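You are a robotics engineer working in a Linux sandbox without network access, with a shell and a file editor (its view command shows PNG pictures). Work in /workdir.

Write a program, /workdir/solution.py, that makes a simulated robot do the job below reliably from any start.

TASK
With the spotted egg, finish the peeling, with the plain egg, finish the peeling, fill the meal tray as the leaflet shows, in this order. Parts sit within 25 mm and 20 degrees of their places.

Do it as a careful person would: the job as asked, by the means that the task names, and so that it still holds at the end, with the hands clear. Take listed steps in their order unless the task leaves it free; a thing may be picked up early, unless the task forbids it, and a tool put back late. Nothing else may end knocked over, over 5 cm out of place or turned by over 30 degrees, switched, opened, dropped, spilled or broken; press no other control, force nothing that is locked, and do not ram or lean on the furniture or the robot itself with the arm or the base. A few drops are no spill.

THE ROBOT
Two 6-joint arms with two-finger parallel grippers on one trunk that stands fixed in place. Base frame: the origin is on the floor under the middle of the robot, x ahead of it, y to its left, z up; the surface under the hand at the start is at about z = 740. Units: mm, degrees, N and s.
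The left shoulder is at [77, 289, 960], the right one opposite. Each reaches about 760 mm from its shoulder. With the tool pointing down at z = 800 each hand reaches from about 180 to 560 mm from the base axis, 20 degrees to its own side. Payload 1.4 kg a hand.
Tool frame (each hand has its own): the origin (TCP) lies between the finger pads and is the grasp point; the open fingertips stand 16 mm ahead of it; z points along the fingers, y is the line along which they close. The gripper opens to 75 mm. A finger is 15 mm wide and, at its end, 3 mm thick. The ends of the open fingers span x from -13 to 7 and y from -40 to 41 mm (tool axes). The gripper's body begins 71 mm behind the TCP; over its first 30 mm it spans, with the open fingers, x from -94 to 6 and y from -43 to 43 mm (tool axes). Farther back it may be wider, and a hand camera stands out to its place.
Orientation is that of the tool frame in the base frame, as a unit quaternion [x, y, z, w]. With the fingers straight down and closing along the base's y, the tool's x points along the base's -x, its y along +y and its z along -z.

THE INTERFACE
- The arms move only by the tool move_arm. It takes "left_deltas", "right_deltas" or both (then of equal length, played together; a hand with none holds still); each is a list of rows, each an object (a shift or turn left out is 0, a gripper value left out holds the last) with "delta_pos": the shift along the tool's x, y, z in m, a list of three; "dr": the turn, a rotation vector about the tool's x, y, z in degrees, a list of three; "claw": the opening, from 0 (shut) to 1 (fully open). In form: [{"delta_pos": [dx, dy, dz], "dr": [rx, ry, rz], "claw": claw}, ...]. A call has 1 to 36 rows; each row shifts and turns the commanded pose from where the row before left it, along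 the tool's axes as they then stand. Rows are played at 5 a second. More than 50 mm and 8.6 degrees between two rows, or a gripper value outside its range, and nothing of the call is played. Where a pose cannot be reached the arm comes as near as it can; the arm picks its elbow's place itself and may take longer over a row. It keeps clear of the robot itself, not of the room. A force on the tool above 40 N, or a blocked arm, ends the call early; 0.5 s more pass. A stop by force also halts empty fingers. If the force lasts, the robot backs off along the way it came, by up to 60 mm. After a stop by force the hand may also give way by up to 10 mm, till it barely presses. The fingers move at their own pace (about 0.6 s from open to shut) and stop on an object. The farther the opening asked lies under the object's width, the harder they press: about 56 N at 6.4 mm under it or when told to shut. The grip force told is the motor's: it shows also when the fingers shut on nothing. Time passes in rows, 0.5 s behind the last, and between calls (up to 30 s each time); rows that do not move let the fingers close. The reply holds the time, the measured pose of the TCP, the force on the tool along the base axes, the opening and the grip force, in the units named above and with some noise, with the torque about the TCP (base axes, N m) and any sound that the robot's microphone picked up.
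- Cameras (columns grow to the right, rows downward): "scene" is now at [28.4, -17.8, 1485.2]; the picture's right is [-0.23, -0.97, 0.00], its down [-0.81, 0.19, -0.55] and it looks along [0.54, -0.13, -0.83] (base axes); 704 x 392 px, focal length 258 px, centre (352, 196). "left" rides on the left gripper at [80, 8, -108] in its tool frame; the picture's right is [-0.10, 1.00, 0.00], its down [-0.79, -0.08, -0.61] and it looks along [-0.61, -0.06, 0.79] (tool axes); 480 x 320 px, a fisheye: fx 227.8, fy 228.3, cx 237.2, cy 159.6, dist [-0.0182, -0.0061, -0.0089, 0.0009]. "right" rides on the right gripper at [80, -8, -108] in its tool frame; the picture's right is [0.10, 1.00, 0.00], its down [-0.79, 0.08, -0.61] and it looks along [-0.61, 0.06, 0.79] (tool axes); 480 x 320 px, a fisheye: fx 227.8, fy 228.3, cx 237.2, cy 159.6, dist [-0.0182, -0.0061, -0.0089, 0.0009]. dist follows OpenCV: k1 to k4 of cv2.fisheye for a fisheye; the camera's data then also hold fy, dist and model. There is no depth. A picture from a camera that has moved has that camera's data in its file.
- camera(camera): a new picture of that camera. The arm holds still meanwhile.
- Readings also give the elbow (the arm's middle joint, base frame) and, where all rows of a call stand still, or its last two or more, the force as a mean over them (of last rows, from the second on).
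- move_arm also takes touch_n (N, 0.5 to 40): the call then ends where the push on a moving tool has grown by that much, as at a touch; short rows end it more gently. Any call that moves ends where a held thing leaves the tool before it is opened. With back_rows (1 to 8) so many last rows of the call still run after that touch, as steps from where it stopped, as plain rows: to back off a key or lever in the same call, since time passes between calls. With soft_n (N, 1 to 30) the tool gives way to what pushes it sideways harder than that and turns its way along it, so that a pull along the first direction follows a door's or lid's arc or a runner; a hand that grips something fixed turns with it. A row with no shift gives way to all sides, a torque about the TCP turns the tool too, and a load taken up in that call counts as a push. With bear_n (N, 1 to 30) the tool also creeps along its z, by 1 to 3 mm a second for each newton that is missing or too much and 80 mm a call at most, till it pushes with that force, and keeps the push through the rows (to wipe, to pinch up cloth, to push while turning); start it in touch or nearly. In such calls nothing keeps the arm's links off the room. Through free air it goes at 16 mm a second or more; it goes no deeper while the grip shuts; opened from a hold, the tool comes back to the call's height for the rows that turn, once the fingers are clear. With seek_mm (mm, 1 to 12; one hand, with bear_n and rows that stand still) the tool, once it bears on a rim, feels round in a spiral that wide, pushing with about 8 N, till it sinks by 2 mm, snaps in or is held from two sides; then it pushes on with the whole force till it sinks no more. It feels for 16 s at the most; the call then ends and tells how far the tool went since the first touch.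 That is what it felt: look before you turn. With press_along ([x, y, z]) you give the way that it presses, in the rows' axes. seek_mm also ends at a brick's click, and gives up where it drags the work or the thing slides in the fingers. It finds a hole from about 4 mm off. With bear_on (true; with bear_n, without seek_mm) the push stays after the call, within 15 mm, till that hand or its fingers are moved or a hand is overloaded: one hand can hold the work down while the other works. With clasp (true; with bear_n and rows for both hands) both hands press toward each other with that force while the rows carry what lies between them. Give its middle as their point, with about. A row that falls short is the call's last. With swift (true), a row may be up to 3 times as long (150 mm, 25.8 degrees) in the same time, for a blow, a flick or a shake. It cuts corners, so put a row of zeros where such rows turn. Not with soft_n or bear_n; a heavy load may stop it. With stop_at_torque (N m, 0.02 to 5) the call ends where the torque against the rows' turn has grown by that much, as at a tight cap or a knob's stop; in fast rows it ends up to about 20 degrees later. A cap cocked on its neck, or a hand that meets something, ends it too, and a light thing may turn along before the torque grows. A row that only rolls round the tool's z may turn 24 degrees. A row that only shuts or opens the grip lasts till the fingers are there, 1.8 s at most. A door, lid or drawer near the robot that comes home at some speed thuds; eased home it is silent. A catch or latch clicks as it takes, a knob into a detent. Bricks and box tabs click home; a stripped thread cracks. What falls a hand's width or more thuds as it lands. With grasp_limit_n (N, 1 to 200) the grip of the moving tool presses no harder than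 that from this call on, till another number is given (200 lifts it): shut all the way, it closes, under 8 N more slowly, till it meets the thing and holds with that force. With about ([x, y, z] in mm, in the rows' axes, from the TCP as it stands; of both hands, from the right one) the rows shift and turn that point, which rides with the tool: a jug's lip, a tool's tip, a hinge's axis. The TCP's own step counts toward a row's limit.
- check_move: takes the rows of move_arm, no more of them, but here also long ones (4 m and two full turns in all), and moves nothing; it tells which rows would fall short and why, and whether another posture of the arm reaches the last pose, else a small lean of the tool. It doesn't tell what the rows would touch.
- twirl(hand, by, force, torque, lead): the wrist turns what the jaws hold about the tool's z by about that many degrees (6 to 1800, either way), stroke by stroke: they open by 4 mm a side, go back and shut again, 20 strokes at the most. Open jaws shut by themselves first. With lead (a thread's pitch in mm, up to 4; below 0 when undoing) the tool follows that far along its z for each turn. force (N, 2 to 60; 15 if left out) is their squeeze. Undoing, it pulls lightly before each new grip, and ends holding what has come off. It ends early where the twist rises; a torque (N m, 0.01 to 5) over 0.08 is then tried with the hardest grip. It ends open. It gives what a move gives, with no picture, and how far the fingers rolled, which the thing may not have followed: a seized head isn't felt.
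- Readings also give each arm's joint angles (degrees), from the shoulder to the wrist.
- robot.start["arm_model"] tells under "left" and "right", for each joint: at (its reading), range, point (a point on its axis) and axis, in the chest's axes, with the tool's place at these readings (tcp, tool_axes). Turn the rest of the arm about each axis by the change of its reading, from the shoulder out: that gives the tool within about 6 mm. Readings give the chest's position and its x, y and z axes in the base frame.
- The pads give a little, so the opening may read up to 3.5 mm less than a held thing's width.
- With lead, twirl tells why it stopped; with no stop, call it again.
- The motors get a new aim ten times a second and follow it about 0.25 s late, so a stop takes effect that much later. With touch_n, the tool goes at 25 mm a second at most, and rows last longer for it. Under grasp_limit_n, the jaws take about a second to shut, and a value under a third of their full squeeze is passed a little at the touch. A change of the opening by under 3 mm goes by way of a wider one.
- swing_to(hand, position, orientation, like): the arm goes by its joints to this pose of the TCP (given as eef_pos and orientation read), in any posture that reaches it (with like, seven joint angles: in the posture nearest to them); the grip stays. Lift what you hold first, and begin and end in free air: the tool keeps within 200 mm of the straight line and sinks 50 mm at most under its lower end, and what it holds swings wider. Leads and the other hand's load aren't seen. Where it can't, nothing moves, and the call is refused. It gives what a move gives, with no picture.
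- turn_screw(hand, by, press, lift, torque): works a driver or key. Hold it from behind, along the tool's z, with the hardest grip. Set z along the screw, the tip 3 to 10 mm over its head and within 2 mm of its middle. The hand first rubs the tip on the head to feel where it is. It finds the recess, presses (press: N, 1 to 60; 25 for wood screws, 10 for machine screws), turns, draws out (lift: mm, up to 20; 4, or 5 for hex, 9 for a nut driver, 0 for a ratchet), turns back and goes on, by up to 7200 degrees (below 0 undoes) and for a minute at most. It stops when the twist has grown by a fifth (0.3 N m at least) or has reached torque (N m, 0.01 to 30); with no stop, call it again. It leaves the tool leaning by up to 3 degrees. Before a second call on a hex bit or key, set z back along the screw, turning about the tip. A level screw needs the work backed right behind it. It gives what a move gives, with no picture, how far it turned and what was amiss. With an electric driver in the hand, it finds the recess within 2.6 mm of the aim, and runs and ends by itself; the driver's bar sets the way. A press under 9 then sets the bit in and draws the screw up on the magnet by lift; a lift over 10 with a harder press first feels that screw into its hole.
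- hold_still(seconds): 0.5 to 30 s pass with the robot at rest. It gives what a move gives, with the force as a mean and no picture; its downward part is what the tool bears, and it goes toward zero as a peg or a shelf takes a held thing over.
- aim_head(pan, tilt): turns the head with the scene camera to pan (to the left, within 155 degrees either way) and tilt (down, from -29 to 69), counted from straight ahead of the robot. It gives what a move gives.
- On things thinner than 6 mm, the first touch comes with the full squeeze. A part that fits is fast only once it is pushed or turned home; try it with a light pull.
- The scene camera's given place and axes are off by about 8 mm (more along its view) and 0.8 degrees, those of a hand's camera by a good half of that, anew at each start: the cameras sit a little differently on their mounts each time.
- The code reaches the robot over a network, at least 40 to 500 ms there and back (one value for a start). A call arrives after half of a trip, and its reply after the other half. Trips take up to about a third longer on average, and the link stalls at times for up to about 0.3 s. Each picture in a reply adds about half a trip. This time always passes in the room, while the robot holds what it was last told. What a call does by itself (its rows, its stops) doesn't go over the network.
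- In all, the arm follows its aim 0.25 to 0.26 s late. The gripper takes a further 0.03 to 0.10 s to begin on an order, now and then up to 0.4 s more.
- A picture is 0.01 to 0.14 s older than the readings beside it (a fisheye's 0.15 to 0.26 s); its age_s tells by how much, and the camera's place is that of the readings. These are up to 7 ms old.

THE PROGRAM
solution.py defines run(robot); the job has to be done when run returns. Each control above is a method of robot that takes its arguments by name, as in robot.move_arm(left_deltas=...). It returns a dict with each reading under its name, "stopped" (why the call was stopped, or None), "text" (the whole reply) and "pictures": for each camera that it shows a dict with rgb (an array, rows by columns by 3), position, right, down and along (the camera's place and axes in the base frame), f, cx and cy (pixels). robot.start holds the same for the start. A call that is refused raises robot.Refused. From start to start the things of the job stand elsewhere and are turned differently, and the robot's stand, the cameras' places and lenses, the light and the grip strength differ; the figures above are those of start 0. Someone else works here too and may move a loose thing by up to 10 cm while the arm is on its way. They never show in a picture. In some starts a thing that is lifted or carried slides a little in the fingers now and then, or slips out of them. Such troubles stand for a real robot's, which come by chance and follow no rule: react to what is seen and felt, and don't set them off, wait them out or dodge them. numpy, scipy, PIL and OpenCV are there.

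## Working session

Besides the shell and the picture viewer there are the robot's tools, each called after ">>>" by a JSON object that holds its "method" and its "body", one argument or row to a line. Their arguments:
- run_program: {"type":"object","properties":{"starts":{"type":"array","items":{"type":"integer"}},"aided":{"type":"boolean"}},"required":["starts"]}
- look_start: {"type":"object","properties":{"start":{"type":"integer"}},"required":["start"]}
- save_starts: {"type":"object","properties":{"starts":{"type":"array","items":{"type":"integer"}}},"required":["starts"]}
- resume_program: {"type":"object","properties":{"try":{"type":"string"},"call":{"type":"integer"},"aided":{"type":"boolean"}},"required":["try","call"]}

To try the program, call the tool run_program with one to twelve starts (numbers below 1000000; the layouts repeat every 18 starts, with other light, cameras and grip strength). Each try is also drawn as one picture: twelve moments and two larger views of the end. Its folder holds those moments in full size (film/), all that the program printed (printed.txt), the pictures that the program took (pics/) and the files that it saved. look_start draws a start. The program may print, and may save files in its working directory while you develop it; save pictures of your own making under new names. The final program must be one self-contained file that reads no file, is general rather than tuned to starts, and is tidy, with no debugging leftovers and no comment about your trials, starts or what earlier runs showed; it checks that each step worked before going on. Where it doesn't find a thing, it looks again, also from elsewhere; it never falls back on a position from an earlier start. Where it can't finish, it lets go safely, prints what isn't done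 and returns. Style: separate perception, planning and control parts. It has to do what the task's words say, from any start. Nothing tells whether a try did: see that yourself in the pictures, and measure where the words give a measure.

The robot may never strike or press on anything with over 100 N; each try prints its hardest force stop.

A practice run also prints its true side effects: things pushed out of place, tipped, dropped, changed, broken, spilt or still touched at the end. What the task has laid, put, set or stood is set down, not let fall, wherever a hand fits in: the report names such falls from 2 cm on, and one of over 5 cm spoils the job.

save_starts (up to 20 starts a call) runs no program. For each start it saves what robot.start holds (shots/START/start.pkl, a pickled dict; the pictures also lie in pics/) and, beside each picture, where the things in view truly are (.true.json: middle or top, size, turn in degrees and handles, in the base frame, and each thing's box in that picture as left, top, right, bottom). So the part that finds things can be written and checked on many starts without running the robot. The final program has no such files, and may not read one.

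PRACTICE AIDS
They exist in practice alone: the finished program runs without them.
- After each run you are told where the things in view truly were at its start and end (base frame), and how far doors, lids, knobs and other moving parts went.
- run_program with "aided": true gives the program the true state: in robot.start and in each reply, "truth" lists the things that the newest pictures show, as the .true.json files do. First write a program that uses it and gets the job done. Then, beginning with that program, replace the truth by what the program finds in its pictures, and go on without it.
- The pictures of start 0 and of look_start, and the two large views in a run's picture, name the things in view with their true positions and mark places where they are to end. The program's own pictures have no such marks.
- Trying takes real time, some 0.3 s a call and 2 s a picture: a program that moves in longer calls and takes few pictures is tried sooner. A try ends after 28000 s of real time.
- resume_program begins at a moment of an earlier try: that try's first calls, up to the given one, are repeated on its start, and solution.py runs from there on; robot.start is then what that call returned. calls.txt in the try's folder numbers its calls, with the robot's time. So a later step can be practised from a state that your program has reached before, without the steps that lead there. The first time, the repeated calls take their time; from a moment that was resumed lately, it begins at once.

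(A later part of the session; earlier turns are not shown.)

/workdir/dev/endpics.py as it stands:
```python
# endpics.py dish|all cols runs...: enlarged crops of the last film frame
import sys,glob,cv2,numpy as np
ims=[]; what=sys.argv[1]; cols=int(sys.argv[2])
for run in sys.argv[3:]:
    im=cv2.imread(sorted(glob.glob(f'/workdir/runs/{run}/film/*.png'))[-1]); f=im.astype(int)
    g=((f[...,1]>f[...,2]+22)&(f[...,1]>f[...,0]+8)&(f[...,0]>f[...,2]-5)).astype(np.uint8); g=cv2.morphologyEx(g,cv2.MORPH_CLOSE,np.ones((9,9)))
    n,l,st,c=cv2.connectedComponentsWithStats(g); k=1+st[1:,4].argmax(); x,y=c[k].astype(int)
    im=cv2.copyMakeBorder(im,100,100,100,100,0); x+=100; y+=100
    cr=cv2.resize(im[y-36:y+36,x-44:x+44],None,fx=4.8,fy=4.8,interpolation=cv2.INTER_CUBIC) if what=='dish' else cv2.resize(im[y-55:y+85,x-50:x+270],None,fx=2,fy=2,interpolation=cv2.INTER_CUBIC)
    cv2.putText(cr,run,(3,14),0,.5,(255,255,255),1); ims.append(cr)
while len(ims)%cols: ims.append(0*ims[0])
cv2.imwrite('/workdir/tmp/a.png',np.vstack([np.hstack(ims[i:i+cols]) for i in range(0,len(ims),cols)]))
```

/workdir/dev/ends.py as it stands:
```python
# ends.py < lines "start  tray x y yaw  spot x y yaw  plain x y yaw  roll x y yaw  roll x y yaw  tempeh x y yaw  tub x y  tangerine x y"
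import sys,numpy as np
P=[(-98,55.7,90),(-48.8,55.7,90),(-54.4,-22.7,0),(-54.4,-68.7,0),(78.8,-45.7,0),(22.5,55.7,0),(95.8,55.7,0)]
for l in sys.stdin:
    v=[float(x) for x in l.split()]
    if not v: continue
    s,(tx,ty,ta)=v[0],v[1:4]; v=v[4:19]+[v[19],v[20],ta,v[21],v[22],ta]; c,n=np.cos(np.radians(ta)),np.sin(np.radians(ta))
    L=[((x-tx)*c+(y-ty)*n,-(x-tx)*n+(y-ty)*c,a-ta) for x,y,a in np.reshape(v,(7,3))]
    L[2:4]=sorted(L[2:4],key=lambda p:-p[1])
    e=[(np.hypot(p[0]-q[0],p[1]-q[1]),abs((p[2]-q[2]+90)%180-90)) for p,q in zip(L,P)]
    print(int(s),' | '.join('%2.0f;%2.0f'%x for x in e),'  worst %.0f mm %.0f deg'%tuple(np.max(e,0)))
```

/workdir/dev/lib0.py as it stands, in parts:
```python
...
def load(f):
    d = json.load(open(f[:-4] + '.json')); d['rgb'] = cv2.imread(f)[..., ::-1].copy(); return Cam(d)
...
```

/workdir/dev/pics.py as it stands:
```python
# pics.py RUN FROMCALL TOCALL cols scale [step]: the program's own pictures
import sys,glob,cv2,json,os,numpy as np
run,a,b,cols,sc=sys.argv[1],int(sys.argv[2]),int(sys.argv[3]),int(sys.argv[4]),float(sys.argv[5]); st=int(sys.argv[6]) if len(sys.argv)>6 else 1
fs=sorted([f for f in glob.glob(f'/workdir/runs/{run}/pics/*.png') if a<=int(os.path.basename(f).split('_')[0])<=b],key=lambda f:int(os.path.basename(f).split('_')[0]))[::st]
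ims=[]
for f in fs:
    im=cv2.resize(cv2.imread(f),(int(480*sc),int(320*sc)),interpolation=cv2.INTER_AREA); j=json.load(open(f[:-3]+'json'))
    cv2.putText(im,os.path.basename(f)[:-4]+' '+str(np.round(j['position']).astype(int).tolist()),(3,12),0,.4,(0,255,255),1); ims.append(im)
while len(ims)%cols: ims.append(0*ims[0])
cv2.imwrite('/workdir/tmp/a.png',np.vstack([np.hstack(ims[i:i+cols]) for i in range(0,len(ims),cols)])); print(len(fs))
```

View /workdir/runs/067_start292/pics/135_left.png

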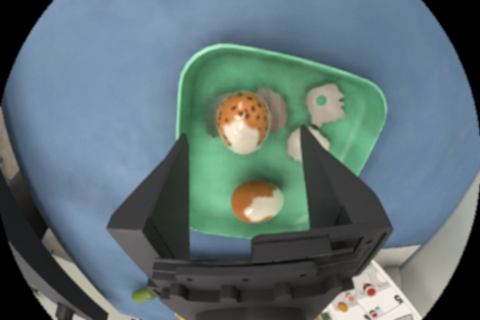

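>>> {"method": "run_program", "body": {
  "starts": [296,297,298,299,300,301]
}}

```text
start 296: the program ran to its end; ended at 936 s after 586 calls; force stops 0; side effects: none; picture: runs/069_start296/film.png
truly, at the start (base frame, mm): spotted egg middle [540.0, 320.0, 765.0], turned -16.0 degrees; plain egg middle [535.0, 238.0, 765.0], turned 9.0 degrees; steel meal tray middle [547.0, 1.0, 753.0], turned -19.0 degrees; rice cake roll middle [797.0, -292.0, 758.0], turned 115.0 degrees; rice cake roll middle [602.0, -275.0, 762.0], turned -90.0 degrees; fried tempeh middle [278.0, -195.0, 749.0], turned 143.0 degrees; chilli sauce tub middle [485.0, -324.0, 758.0], turned -93.0 degrees; tangerine middle [457.0, -255.0, 767.0], turned -90.0 degrees; green peeling dish middle [540.0, 280.0, 755.0], turned -90.0 degrees; serving platter middle [565.0, -275.0, 747.0], turned -90.0 degrees
truly, at the end (base frame, mm): spotted egg middle [467.0, 86.0, 765.0], turned 68.0 degrees; plain egg middle [522.0, 65.0, 766.0], turned 67.0 degrees; steel meal tray middle [547.0, 1.0, 753.0], turned -19.0 degrees; rice cake roll middle [474.0, -46.0, 762.0], turned 161.0 degrees; rice cake roll middle [487.0, -2.0, 762.0], turned -21.0 degrees; fried tempeh middle [599.0, -68.0, 753.0], turned -19.0 degrees; chilli sauce tub middle [585.0, 54.0, 758.0], turned -143.0 degrees; tangerine middle [655.0, 28.0, 767.0], turned -112.0 degrees; green peeling dish middle [543.0, 284.0, 755.0], turned -92.0 degrees; serving platter middle [565.0, -275.0, 747.0], turned -90.0 degrees
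Both eggs are peeled and the tray is filled.

start 297: the program ran to its end; ended at 869 s after 494 calls; force stops 0; side effects: none; picture: runs/069_start297/film.png
truly, at the start (base frame, mm): spotted egg middle [540.0, 320.0, 765.0], turned -16.0 degrees; plain egg middle [535.0, 238.0, 765.0], turned 9.0 degrees; steel meal tray middle [406.0, 12.0, 753.0], turned 179.0 degrees; rice cake roll middle [557.0, -357.0, 758.0], turned -174.0 degrees; rice cake roll middle [678.0, -281.0, 762.0], turned 38.0 degrees; fried tempeh middle [362.0, -246.0, 749.0], turned 88.0 degrees; chilli sauce tub middle [674.0, -45.0, 754.0], turned 69.0 degrees; tangerine middle [468.0, -225.0, 767.0], turned -85.0 degrees; green peeling dish middle [540.0, 280.0, 755.0], turned -90.0 degrees; serving platter middle [578.0, -235.0, 747.0], turned -85.0 degrees
truly, at the end (base frame, mm): spotted egg middle [507.0, -43.0, 765.0], turned -94.0 degrees; plain egg middle [453.0, -41.0, 765.0], turned -91.0 degrees; steel meal tray middle [406.0, 13.0, 753.0], turned 179.0 degrees; rice cake roll middle [463.0, 37.0, 762.0], turned 180.0 degrees; rice cake roll middle [460.0, 86.0, 762.0], turned 0.0 degrees; fried tempeh middle [324.0, 61.0, 753.0], turned 180.0 degrees; chilli sauce tub middle [381.0, -42.0, 758.0], turned 39.0 degrees; tangerine middle [306.0, -42.0, 767.0], turned -100.0 degrees; green peeling dish middle [539.0, 280.0, 755.0], turned -89.0 degrees
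Both eggs are peeled and the tray is filled.

start 298: the program ran to its end; ended at 721 s after 462 calls; force stops 0; side effects: none; picture: runs/069_start298/film.png
truly, at the start (base frame, mm): spotted egg middle [540.0, 270.0, 765.0], turned -16.0 degrees; plain egg middle [535.0, 188.0, 765.0], turned 9.0 degrees; steel meal tray middle [427.0, -65.0, 753.0], turned -100.0 degrees; rice cake roll middle [616.0, -362.0, 762.0], turned -93.0 degrees; rice cake roll middle [502.0, -343.0, 762.0], turned -144.0 degrees; fried tempeh middle [640.0, -85.0, 749.0], turned -62.0 degrees; chilli sauce tub middle [388.0, -402.0, 758.0], turned 120.0 degrees; tangerine middle [404.0, -329.0, 767.0], turned -93.0 degrees; serving platter middle [511.0, -356.0, 747.0], turned -93.0 degrees; green peeling dish middle [540.0, 230.0, 755.0], turned -90.0 degrees
truly, at the end (base frame, mm): spotted egg middle [440.0, 26.0, 766.0], turned -12.0 degrees; plain egg middle [436.0, -22.0, 765.0], turned -18.0 degrees; steel meal tray middle [370.0, -61.0, 753.0], turned -100.0 degrees; rice cake roll middle [310.0, 4.0, 762.0], turned -100.0 degrees; rice cake roll middle [354.0, -4.0, 762.0], turned -100.0 degrees; fried tempeh middle [310.0, -132.0, 753.0], turned -100.0 degrees; chilli sauce tub middle [421.0, -95.0, 758.0], turned -143.0 degrees; tangerine middle [406.0, -169.0, 767.0], turned 17.0 degrees; serving platter middle [511.0, -356.0, 747.0], turned -93.0 degrees; green peeling dish middle [536.0, 231.0, 755.0], turned -89.0 degrees
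Both eggs are peeled and the tray is filled.

start 299: the program ran to its end; ended at 935 s after 551 calls; force stops 0; side effects: none; picture: runs/069_start299/film.png
truly, at the start (base frame, mm): spotted egg middle [540.0, 320.0, 765.0], turned -16.0 degrees; plain egg middle [535.0, 238.0, 765.0], turned 9.0 degrees; steel meal tray middle [540.0, -20.0, 753.0], turned 4.0 degrees; rice cake roll middle [682.0, -276.0, 762.0], turned -89.0 degrees; rice cake roll middle [614.0, -277.0, 762.0], turned -89.0 degrees; fried tempeh middle [333.0, -311.0, 749.0], turned 131.0 degrees; chilli sauce tub middle [330.0, -139.0, 754.0], turned -66.0 degrees; tangerine middle [469.0, -258.0, 767.0], turned -89.0 degrees; green peeling dish middle [540.0, 280.0, 755.0], turned -90.0 degrees; serving platter middle [577.0, -277.0, 747.0], turned -89.0 degrees
truly, at the end (base frame, mm): spotted egg middle [433.0, 33.0, 765.0], turned 89.0 degrees; plain egg middle [487.0, 33.0, 765.0], turned 88.0 degrees; steel meal tray middle [540.0, -20.0, 753.0], turned 4.0 degrees; rice cake roll middle [489.0, -91.0, 762.0], turned 4.0 degrees; rice cake roll middle [485.0, -47.0, 762.0], turned 4.0 degrees; fried tempeh middle [617.0, -58.0, 753.0], turned -176.0 degrees; chilli sauce tub middle [559.0, 37.0, 758.0], turned 41.0 degrees; tangerine middle [627.0, 47.0, 767.0], turned -116.0 degrees; green peeling dish middle [541.0, 281.0, 755.0], turned -90.0 degrees
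Setback: the plain egg was not between the fingers
Setback: a piece of shell came along with the plain egg
Both eggs are peeled and the tray is filled.

start 300: the program ran to its end; ended at 937 s after 580 calls; force stops 0; side effects: none; picture: runs/069_start300/film.png
truly, at the start (base frame, mm): spotted egg middle [540.0, 320.0, 765.0], turned -16.0 degrees; plain egg middle [535.0, 238.0, 765.0], turned 9.0 degrees; steel meal tray middle [574.0, 12.0, 753.0], turned 175.0 degrees; rice cake roll middle [603.0, -432.0, 758.0], turned -7.0 degrees; rice cake roll middle [653.0, -253.0, 762.0], turned -79.0 degrees; fried tempeh middle [544.0, -224.0, 753.0], turned -85.0 degrees; chilli sauce tub middle [351.0, -91.0, 754.0], turned -105.0 degrees; tangerine middle [471.0, -245.0, 767.0], turned -90.0 degrees; green peeling dish middle [540.0, 280.0, 755.0], turned -90.0 degrees; serving platter middle [579.0, -264.0, 747.0], turned -90.0 degrees
truly, at the end (base frame, mm): spotted egg middle [668.0, -53.0, 766.0], turned -98.0 degrees; plain egg middle [624.0, -50.0, 765.0], turned -95.0 degrees; steel meal tray middle [575.0, 11.0, 753.0], turned 175.0 degrees; rice cake roll middle [630.0, 30.0, 762.0], turned -7.0 degrees; rice cake roll middle [643.0, 76.0, 762.0], turned 2.0 degrees; fried tempeh middle [497.0, 63.0, 753.0], turned 176.0 degrees; chilli sauce tub middle [547.0, -43.0, 758.0], turned -18.0 degrees; tangerine middle [473.0, -35.0, 767.0], turned -79.0 degrees; green peeling dish middle [541.0, 280.0, 755.0], turned -90.0 degrees; serving platter middle [579.0, -264.0, 747.0], turned -90.0 degrees
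Setback: the spotted egg is not where it was expected
Setback: the tub has moved
Both eggs are peeled and the tray is filled.

start 301: the program ran to its end; ended at 1018 s after 550 calls; force stops 0; side effects: none; picture: runs/069_start301/film.png
truly, at the start (base frame, mm): spotted egg middle [540.0, 320.0, 765.0], turned -16.0 degrees; plain egg middle [535.0, 238.0, 765.0], turned 9.0 degrees; steel meal tray middle [515.0, 12.0, 753.0], turned -90.0 degrees; rice cake roll middle [800.0, -307.0, 758.0], turned 138.0 degrees; rice cake roll middle [538.0, -335.0, 762.0], turned 149.0 degrees; fried tempeh middle [568.0, -223.0, 753.0], turned -105.0 degrees; chilli sauce tub middle [702.0, 35.0, 754.0], turned -59.0 degrees; tangerine middle [446.0, -243.0, 767.0], turned -96.0 degrees; green peeling dish middle [540.0, 280.0, 755.0], turned -90.0 degrees; serving platter middle [551.0, -274.0, 747.0], turned -96.0 degrees
truly, at the end (base frame, mm): spotted egg middle [573.0, 102.0, 765.0], turned -3.0 degrees; plain egg middle [573.0, 57.0, 766.0], turned -3.0 degrees; steel meal tray middle [515.0, 12.0, 753.0], turned -90.0 degrees; rice cake roll middle [447.0, 68.0, 762.0], turned -90.0 degrees; rice cake roll middle [493.0, 64.0, 762.0], turned -91.0 degrees; fried tempeh middle [467.0, -68.0, 753.0], turned -88.0 degrees; chilli sauce tub middle [577.0, -9.0, 758.0], turned -106.0 degrees; tangerine middle [570.0, -88.0, 767.0], turned 8.0 degrees; green peeling dish middle [542.0, 277.0, 755.0], turned -90.0 degrees; serving platter middle [551.0, -274.0, 747.0], turned -96.0 degrees
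Setback: the tray is not where it was expected
Both eggs are peeled and the tray is filled.
```

```bash
cd /workdir && python dev/ends.py <<EOF
296 547 1 -19 467 86 68 522 65 67 474 -46 161 487 -2 -21 599 -68 -19 585 54 655 28
297 406 13 179 507 -43 -94 453 -41 -91 463 37 180 460 86 0 324 61 180 381 -42 306 -42
298 370 -61 -100 440 26 -12 436 -22 -18 310 4 -100 354 -4 -100 310 -132 -100 421 -95 406 -169
299 540 -20 4 433 33 89 487 33 88 489 -91 4 485 -47 4 617 -58 -176 559 37 627 47
300 575 11 175 668 -53 -98 624 -50 -95 630 30 -7 643 76 2 497 63 176 547 -43 473 -35
301 515 12 -90 573 102 -3 573 57 -3 447 68 -90 493 64 -91 467 -68 -88 577 -9 570 -88
EOF
python dev/endpics.py dish 3 $(cd runs; ls -d 069_start*)
```

```text
296  5; 3 |  5; 4 |  1; 2 |  1; 0 |  8; 0 |  8; 0 |  6; 0   worst 8 mm 4 deg
297  4; 3 |  3; 0 |  3; 1 |  5; 1 |  4; 1 |  2; 0 |  3; 0   worst 5 mm 3 deg
298  2; 2 |  3; 8 |  3; 0 |  2; 0 |  2; 0 |  2; 0 |  5; 0   worst 5 mm 8 deg
299  7; 5 |  1; 6 |  2; 0 |  2; 0 |  5; 0 |  0; 0 |  7; 0   worst 7 mm 6 deg
300  0; 3 |  5; 0 |  2; 2 |  8; 7 |  4; 1 |  1; 0 |  2; 0   worst 8 mm 7 deg
301  8; 3 |  4; 3 |  2; 1 |  2; 0 |  3; 2 |  6; 0 |  4; 0   worst 8 mm 3 deg
```

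View /workdir/tmp/a.png

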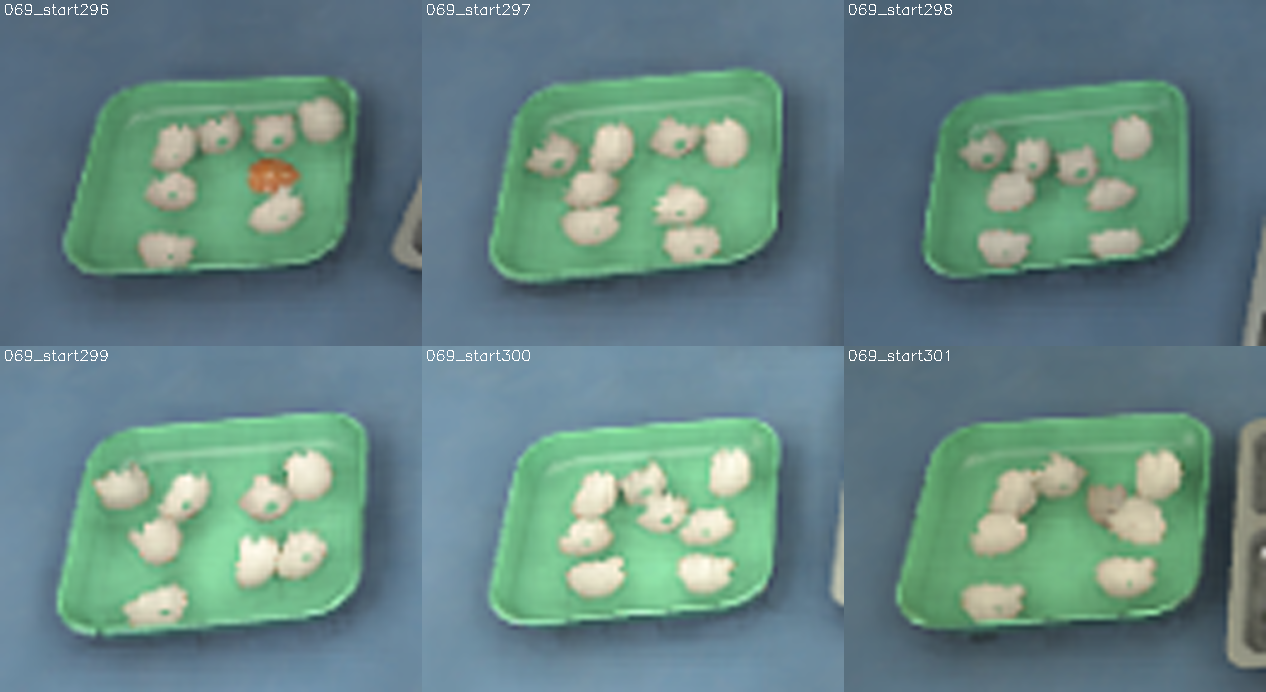

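View /workdir/runs/069_start298/film.png

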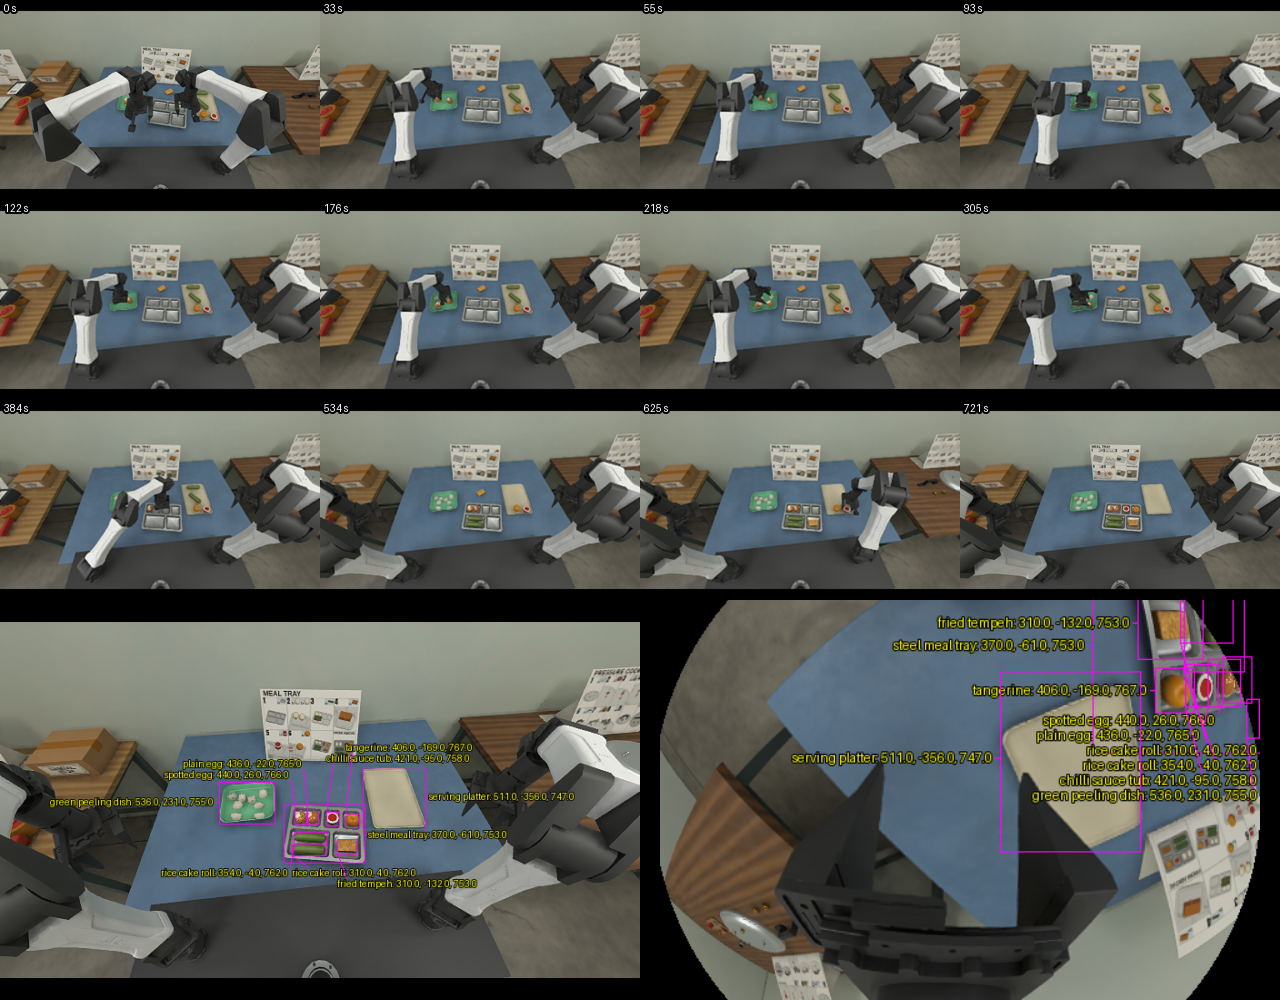

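>>> {"method": "run_program", "body": {
  "starts": [302,303,304,305,306,307]
}}

```text
start 302: the program ran to its end; ended at 906 s after 526 calls; force stops 0; side effects: none; picture: runs/070_start302/film.png
truly, at the start (base frame, mm): spotted egg middle [540.0, 220.0, 765.0], turned -16.0 degrees; plain egg middle [535.0, 138.0, 765.0], turned 9.0 degrees; steel meal tray middle [483.0, -99.0, 753.0], turned -84.0 degrees; rice cake roll middle [807.0, -375.0, 758.0], turned -160.0 degrees; rice cake roll middle [602.0, -375.0, 762.0], turned -90.0 degrees; fried tempeh middle [343.0, -325.0, 749.0], turned 175.0 degrees; chilli sauce tub middle [259.0, -341.0, 754.0], turned -94.0 degrees; tangerine middle [457.0, -355.0, 767.0], turned -90.0 degrees; green peeling dish middle [540.0, 180.0, 755.0], turned -90.0 degrees; serving platter middle [565.0, -375.0, 747.0], turned -90.0 degrees
truly, at the end (base frame, mm): spotted egg middle [530.0, 8.0, 765.0], turned 4.0 degrees; plain egg middle [535.0, -49.0, 766.0], turned 0.0 degrees; steel meal tray middle [484.0, -99.0, 753.0], turned -84.0 degrees; rice cake roll middle [415.0, -53.0, 762.0], turned -83.0 degrees; rice cake roll middle [464.0, -44.0, 762.0], turned -85.0 degrees; fried tempeh middle [447.0, -186.0, 753.0], turned -83.0 degrees; chilli sauce tub middle [543.0, -115.0, 758.0], turned -87.0 degrees; tangerine middle [550.0, -190.0, 767.0], turned 22.0 degrees; serving platter middle [565.0, -375.0, 747.0], turned -90.0 degrees
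Both eggs are peeled and the tray is filled.

start 303: the program ran to its end; ended at 929 s after 612 calls; force stops 0; side effects: none; picture: runs/070_start303/film.png
truly, at the start (base frame, mm): spotted egg middle [540.0, 320.0, 765.0], turned -16.0 degrees; plain egg middle [535.0, 238.0, 765.0], turned 9.0 degrees; steel meal tray middle [528.0, 5.0, 753.0], turned -87.0 degrees; rice cake roll middle [688.0, -301.0, 762.0], turned -82.0 degrees; rice cake roll middle [610.0, -277.0, 762.0], turned -89.0 degrees; fried tempeh middle [285.0, -150.0, 749.0], turned -179.0 degrees; chilli sauce tub middle [461.0, -345.0, 758.0], turned 83.0 degrees; tangerine middle [464.0, -259.0, 767.0], turned -89.0 degrees; green peeling dish middle [540.0, 280.0, 755.0], turned -90.0 degrees; serving platter middle [573.0, -277.0, 747.0], turned -89.0 degrees
truly, at the end (base frame, mm): spotted egg middle [578.0, 110.0, 766.0], turned -2.0 degrees; plain egg middle [583.0, 53.0, 765.0], turned 0.0 degrees; steel meal tray middle [528.0, 5.0, 753.0], turned -87.0 degrees; rice cake roll middle [461.0, 57.0, 762.0], turned 93.0 degrees; rice cake roll middle [506.0, 57.0, 762.0], turned -85.0 degrees; fried tempeh middle [484.0, -75.0, 753.0], turned 96.0 degrees; chilli sauce tub middle [581.0, -14.0, 758.0], turned 102.0 degrees; tangerine middle [586.0, -89.0, 767.0], turned 19.0 degrees; green peeling dish middle [540.0, 281.0, 755.0], turned -90.0 degrees; serving platter middle [588.0, -277.0, 747.0], turned -89.0 degrees
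Both eggs are peeled and the tray is filled.

start 304: the program ran to its end; ended at 780 s after 494 calls; force stops 0; side effects: none; picture: runs/070_start304/film.png
truly, at the start (base frame, mm): spotted egg middle [540.0, 220.0, 765.0], turned -16.0 degrees; plain egg middle [535.0, 138.0, 765.0], turned 9.0 degrees; steel meal tray middle [432.0, -98.0, 753.0], turned -155.0 degrees; rice cake roll middle [670.0, -375.0, 762.0], turned -90.0 degrees; rice cake roll middle [565.0, -328.0, 762.0], turned -50.0 degrees; fried tempeh middle [625.0, -506.0, 749.0], turned 179.0 degrees; chilli sauce tub middle [684.0, -177.0, 754.0], turned -87.0 degrees; tangerine middle [457.0, -355.0, 767.0], turned -90.0 degrees; green peeling dish middle [540.0, 180.0, 755.0], turned -90.0 degrees; serving platter middle [565.0, -375.0, 747.0], turned -90.0 degrees
truly, at the end (base frame, mm): spotted egg middle [553.0, -109.0, 766.0], turned -59.0 degrees; plain egg middle [491.0, -125.0, 765.0], turned -61.0 degrees; steel meal tray middle [432.0, -98.0, 753.0], turned -155.0 degrees; rice cake roll middle [445.0, -14.0, 762.0], turned -155.0 degrees; rice cake roll middle [472.0, -53.0, 762.0], turned 27.0 degrees; fried tempeh middle [341.0, -87.0, 753.0], turned -155.0 degrees; chilli sauce tub middle [436.0, -158.0, 758.0], turned -93.0 degrees; tangerine middle [365.0, -189.0, 767.0], turned -50.0 degrees; serving platter middle [565.0, -375.0, 747.0], turned -90.0 degrees
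Both eggs are peeled and the tray is filled.

start 305: the program ran to its end; ended at 790 s after 523 calls; force stops 0; side effects: none; picture: runs/070_start305/film.png
truly, at the start (base frame, mm): spotted egg middle [540.0, 270.0, 765.0], turned -16.0 degrees; plain egg middle [535.0, 188.0, 765.0], turned 9.0 degrees; steel meal tray middle [538.0, -50.0, 753.0], turned -94.0 degrees; rice cake roll middle [514.0, -480.0, 758.0], turned -177.0 degrees; rice cake roll middle [708.0, -41.0, 758.0], turned 82.0 degrees; fried tempeh middle [567.0, -274.0, 753.0], turned -171.0 degrees; chilli sauce tub middle [300.0, -237.0, 754.0], turned -7.0 degrees; tangerine middle [457.0, -305.0, 767.0], turned -90.0 degrees; green peeling dish middle [540.0, 230.0, 755.0], turned -90.0 degrees; serving platter middle [565.0, -325.0, 747.0], turned -90.0 degrees
truly, at the end (base frame, mm): spotted egg middle [576.0, 56.0, 765.0], turned 2.0 degrees; plain egg middle [578.0, 11.0, 766.0], turned -9.0 degrees; steel meal tray middle [513.0, -43.0, 753.0], turned -91.0 degrees; rice cake roll middle [491.0, 10.0, 762.0], turned -91.0 degrees; rice cake roll middle [444.0, 5.0, 762.0], turned 88.0 degrees; fried tempeh middle [465.0, -122.0, 753.0], turned -90.0 degrees; chilli sauce tub middle [567.0, -70.0, 758.0], turned 115.0 degrees; tangerine middle [566.0, -143.0, 767.0], turned -1.0 degrees; serving platter middle [565.0, -325.0, 747.0], turned -90.0 degrees; green peeling dish middle [540.0, 231.0, 755.0], turned -91.0 degrees
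Both eggs are peeled and the tray is filled.

start 306: the program ran to its end; ended at 665 s after 437 calls; force stops 0; side effects: none; picture: runs/070_start306/film.png
truly, at the start (base frame, mm): spotted egg middle [540.0, 220.0, 765.0], turned -16.0 degrees; plain egg middle [535.0, 138.0, 765.0], turned 9.0 degrees; steel meal tray middle [449.0, -105.0, 753.0], turned 2.0 degrees; rice cake roll middle [680.0, -426.0, 762.0], turned -93.0 degrees; rice cake roll middle [612.0, -422.0, 762.0], turned -93.0 degrees; fried tempeh middle [542.0, -378.0, 753.0], turned -88.0 degrees; chilli sauce tub middle [338.0, -320.0, 754.0], turned 16.0 degrees; tangerine middle [468.0, -394.0, 767.0], turned -93.0 degrees; green peeling dish middle [540.0, 180.0, 755.0], turned -90.0 degrees; serving platter middle [575.0, -420.0, 747.0], turned -93.0 degrees
truly, at the end (base frame, mm): spotted egg middle [342.0, -52.0, 766.0], turned 91.0 degrees; plain egg middle [400.0, -51.0, 766.0], turned 90.0 degrees; steel meal tray middle [449.0, -105.0, 753.0], turned 2.0 degrees; rice cake roll middle [399.0, -178.0, 762.0], turned -177.0 degrees; rice cake roll middle [396.0, -130.0, 762.0], turned 2.0 degrees; fried tempeh middle [530.0, -145.0, 753.0], turned 3.0 degrees; chilli sauce tub middle [470.0, -47.0, 758.0], turned -35.0 degrees; tangerine middle [543.0, -42.0, 767.0], turned -45.0 degrees; serving platter middle [575.0, -420.0, 747.0], turned -93.0 degrees
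Both eggs are peeled and the tray is filled.

start 307: the program ran to its end; ended at 684 s after 428 calls; force stops 0; side effects: none; picture: runs/070_start307/film.png
truly, at the start (base frame, mm): spotted egg middle [540.0, 270.0, 765.0], turned -16.0 degrees; plain egg middle [535.0, 188.0, 765.0], turned 9.0 degrees; steel meal tray middle [435.0, -86.0, 753.0], turned -4.0 degrees; rice cake roll middle [569.0, -483.0, 758.0], turned 22.0 degrees; rice cake roll middle [672.0, -114.0, 758.0], turned 29.0 degrees; fried tempeh middle [586.0, -329.0, 753.0], turned -96.0 degrees; chilli sauce tub middle [525.0, -377.0, 758.0], turned -90.0 degrees; tangerine middle [457.0, -305.0, 767.0], turned -90.0 degrees; green peeling dish middle [540.0, 230.0, 755.0], turned -90.0 degrees; serving platter middle [565.0, -325.0, 747.0], turned -90.0 degrees
truly, at the end (base frame, mm): spotted egg middle [505.0, 303.0, 766.0], turned -90.0 degrees; plain egg middle [525.0, 206.0, 765.0], turned 64.0 degrees; steel meal tray middle [435.0, -86.0, 753.0], turned -4.0 degrees; rice cake roll middle [569.0, -483.0, 758.0], turned 22.0 degrees; rice cake roll middle [672.0, -114.0, 758.0], turned 29.0 degrees; fried tempeh middle [586.0, -329.0, 753.0], turned -96.0 degrees; chilli sauce tub middle [525.0, -377.0, 758.0], turned -90.0 degrees; tangerine middle [457.0, -305.0, 767.0], turned -90.0 degrees; serving platter middle [565.0, -325.0, 747.0], turned -90.0 degrees; green peeling dish middle [545.0, 230.0, 755.0], turned -91.0 degrees
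Setback: the dish is not where it was expected
Setback: the dish is not where it was expected
Setback: the spotted egg is not where it was expected
Setback: the spotted egg is nowhere to be seen
Setback: the spotted egg is not where it was expected
Setback: the spotted egg is not where it was expected
Setback: the dish is not where it was expected
Setback: the spotted egg is not where it was expected
Setback: the spotted egg is not where it was expected
Setback: the spotted egg is not where it was expected
Setback: the spotted egg is not where it was expected
Setback: the spotted egg is not where it was expected
Setback: the spotted egg is nowhere to be seen
Setback: the spotted egg is not where it was expected
Setback: the spotted egg is nowhere to be seen
Not done: the spotted egg is not peeled; the plain egg is not peeled; the spotted egg is not in its place; the plain egg is not in its place; the first roll is not in its place; the second roll is not in its place; the tempeh is not in its place; the tub is not in its place; the tangerine is not in its place.
```

```bash
cd /workdir && python dev/ends.py <<EOF
302 484 -99 -84 530 8 4 535 -49 0 415 -53 -83 464 -44 -85 447 -186 -83 543 -115 550 -190
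303 528 5 -87 578 110 -2 583 53 0 461 57 93 506 57 -85 484 -75 96 581 -14 586 -89
304 432 -98 -155 553 -109 -59 491 -125 -61 445 -14 -155 472 -53 27 341 -87 -155 436 -158 365 -189
305 513 -43 -91 576 56 2 578 11 -9 491 10 -91 444 5 88 465 -122 -90 567 -70 566 -143
306 449 -105 2 342 -52 91 400 -51 90 399 -178 -177 396 -130 2 530 -145 3 470 -47 543 -42
EOF
python dev/endpics.py dish 3 $(cd runs; ls -d 070_start*); cp tmp/a.png tmp/b.png; python dev/pics.py 070_start307 0 330 8 0.5
```

```text
302  4; 2 |  4; 6 |  9; 1 |  5; 1 |  4; 1 |  1; 0 |  2; 0   worst 9 mm 6 deg
303  4; 5 |  4; 3 |  4; 2 |  5; 0 |  3; 3 |  4; 0 |  3; 0   worst 5 mm 5 deg
304  9; 6 |  9; 4 |  1; 2 |  7; 0 |  3; 0 |  1; 0 |  4; 0   worst 9 mm 6 deg
305  6; 3 | 10; 8 |  2; 0 |  8; 1 |  1; 1 |  4; 0 |  3; 0   worst 10 mm 8 deg
306  7; 1 |  2; 2 |  1; 0 |  3; 1 |  3; 1 |  2; 0 |  4; 0   worst 7 mm 2 deg
77
```

View /workdir/tmp/b.png

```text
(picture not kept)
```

View /workdir/tmp/a.png

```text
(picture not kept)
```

```bash
cd /workdir && cmp solution.py tmp/solution_069.py && ls shots | wc -l && cat > tmp/sun.py <<'EOF'
import glob,json,cv2,numpy as np,os,re
R={}
for d in glob.glob('/workdir/shots/*'):
    best=None
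    for f in glob.glob(d+'/pics/*.true.json'):
        t=json.load(open(f)); t=t if isinstance(t,list) else t.get('things',t)
        im=cv2.imread(f.replace('.true.json','.png'))
        for x in t:
            if x['name'] in('green peeling dish','serving platter','steel meal tray') and x.get('box'):
                l,tp,r,b=[max(0,int(v)) for v in x['box']]; c=im[tp:b,l:r]
                if c.size>600:
                    k=(int(os.path.basename(d)),x['name'].split()[-1]); R[k]=max(R.get(k,0),(c[...,1]>250).mean())
for n in ('dish','tray','platter'):
    S=sorted([(round(float(v),2),k[0]) for k,v in R.items() if k[1]==n])[::-1]; print(n,len(S),S[:10])
EOF
python tmp/sun.py
```

```text
38
dish 38 [(0.21, 3), (0.15, 13), (0.14, 116), (0.04, 15), (0.03, 0), (0.02, 104), (0.02, 12), (0.01, 119), (0.01, 115), (0.01, 113)]
tray 38 [(0.11, 3), (0.07, 13), (0.04, 115), (0.03, 10), (0.02, 116), (0.02, 111), (0.02, 110), (0.02, 104), (0.02, 12), (0.02, 8)]
platter 35 [(0.19, 3), (0.12, 116), (0.12, 13), (0.06, 8), (0.06, 0), (0.03, 15), (0.01, 118), (0.01, 106), (0.01, 16), (0.01, 12)]
```

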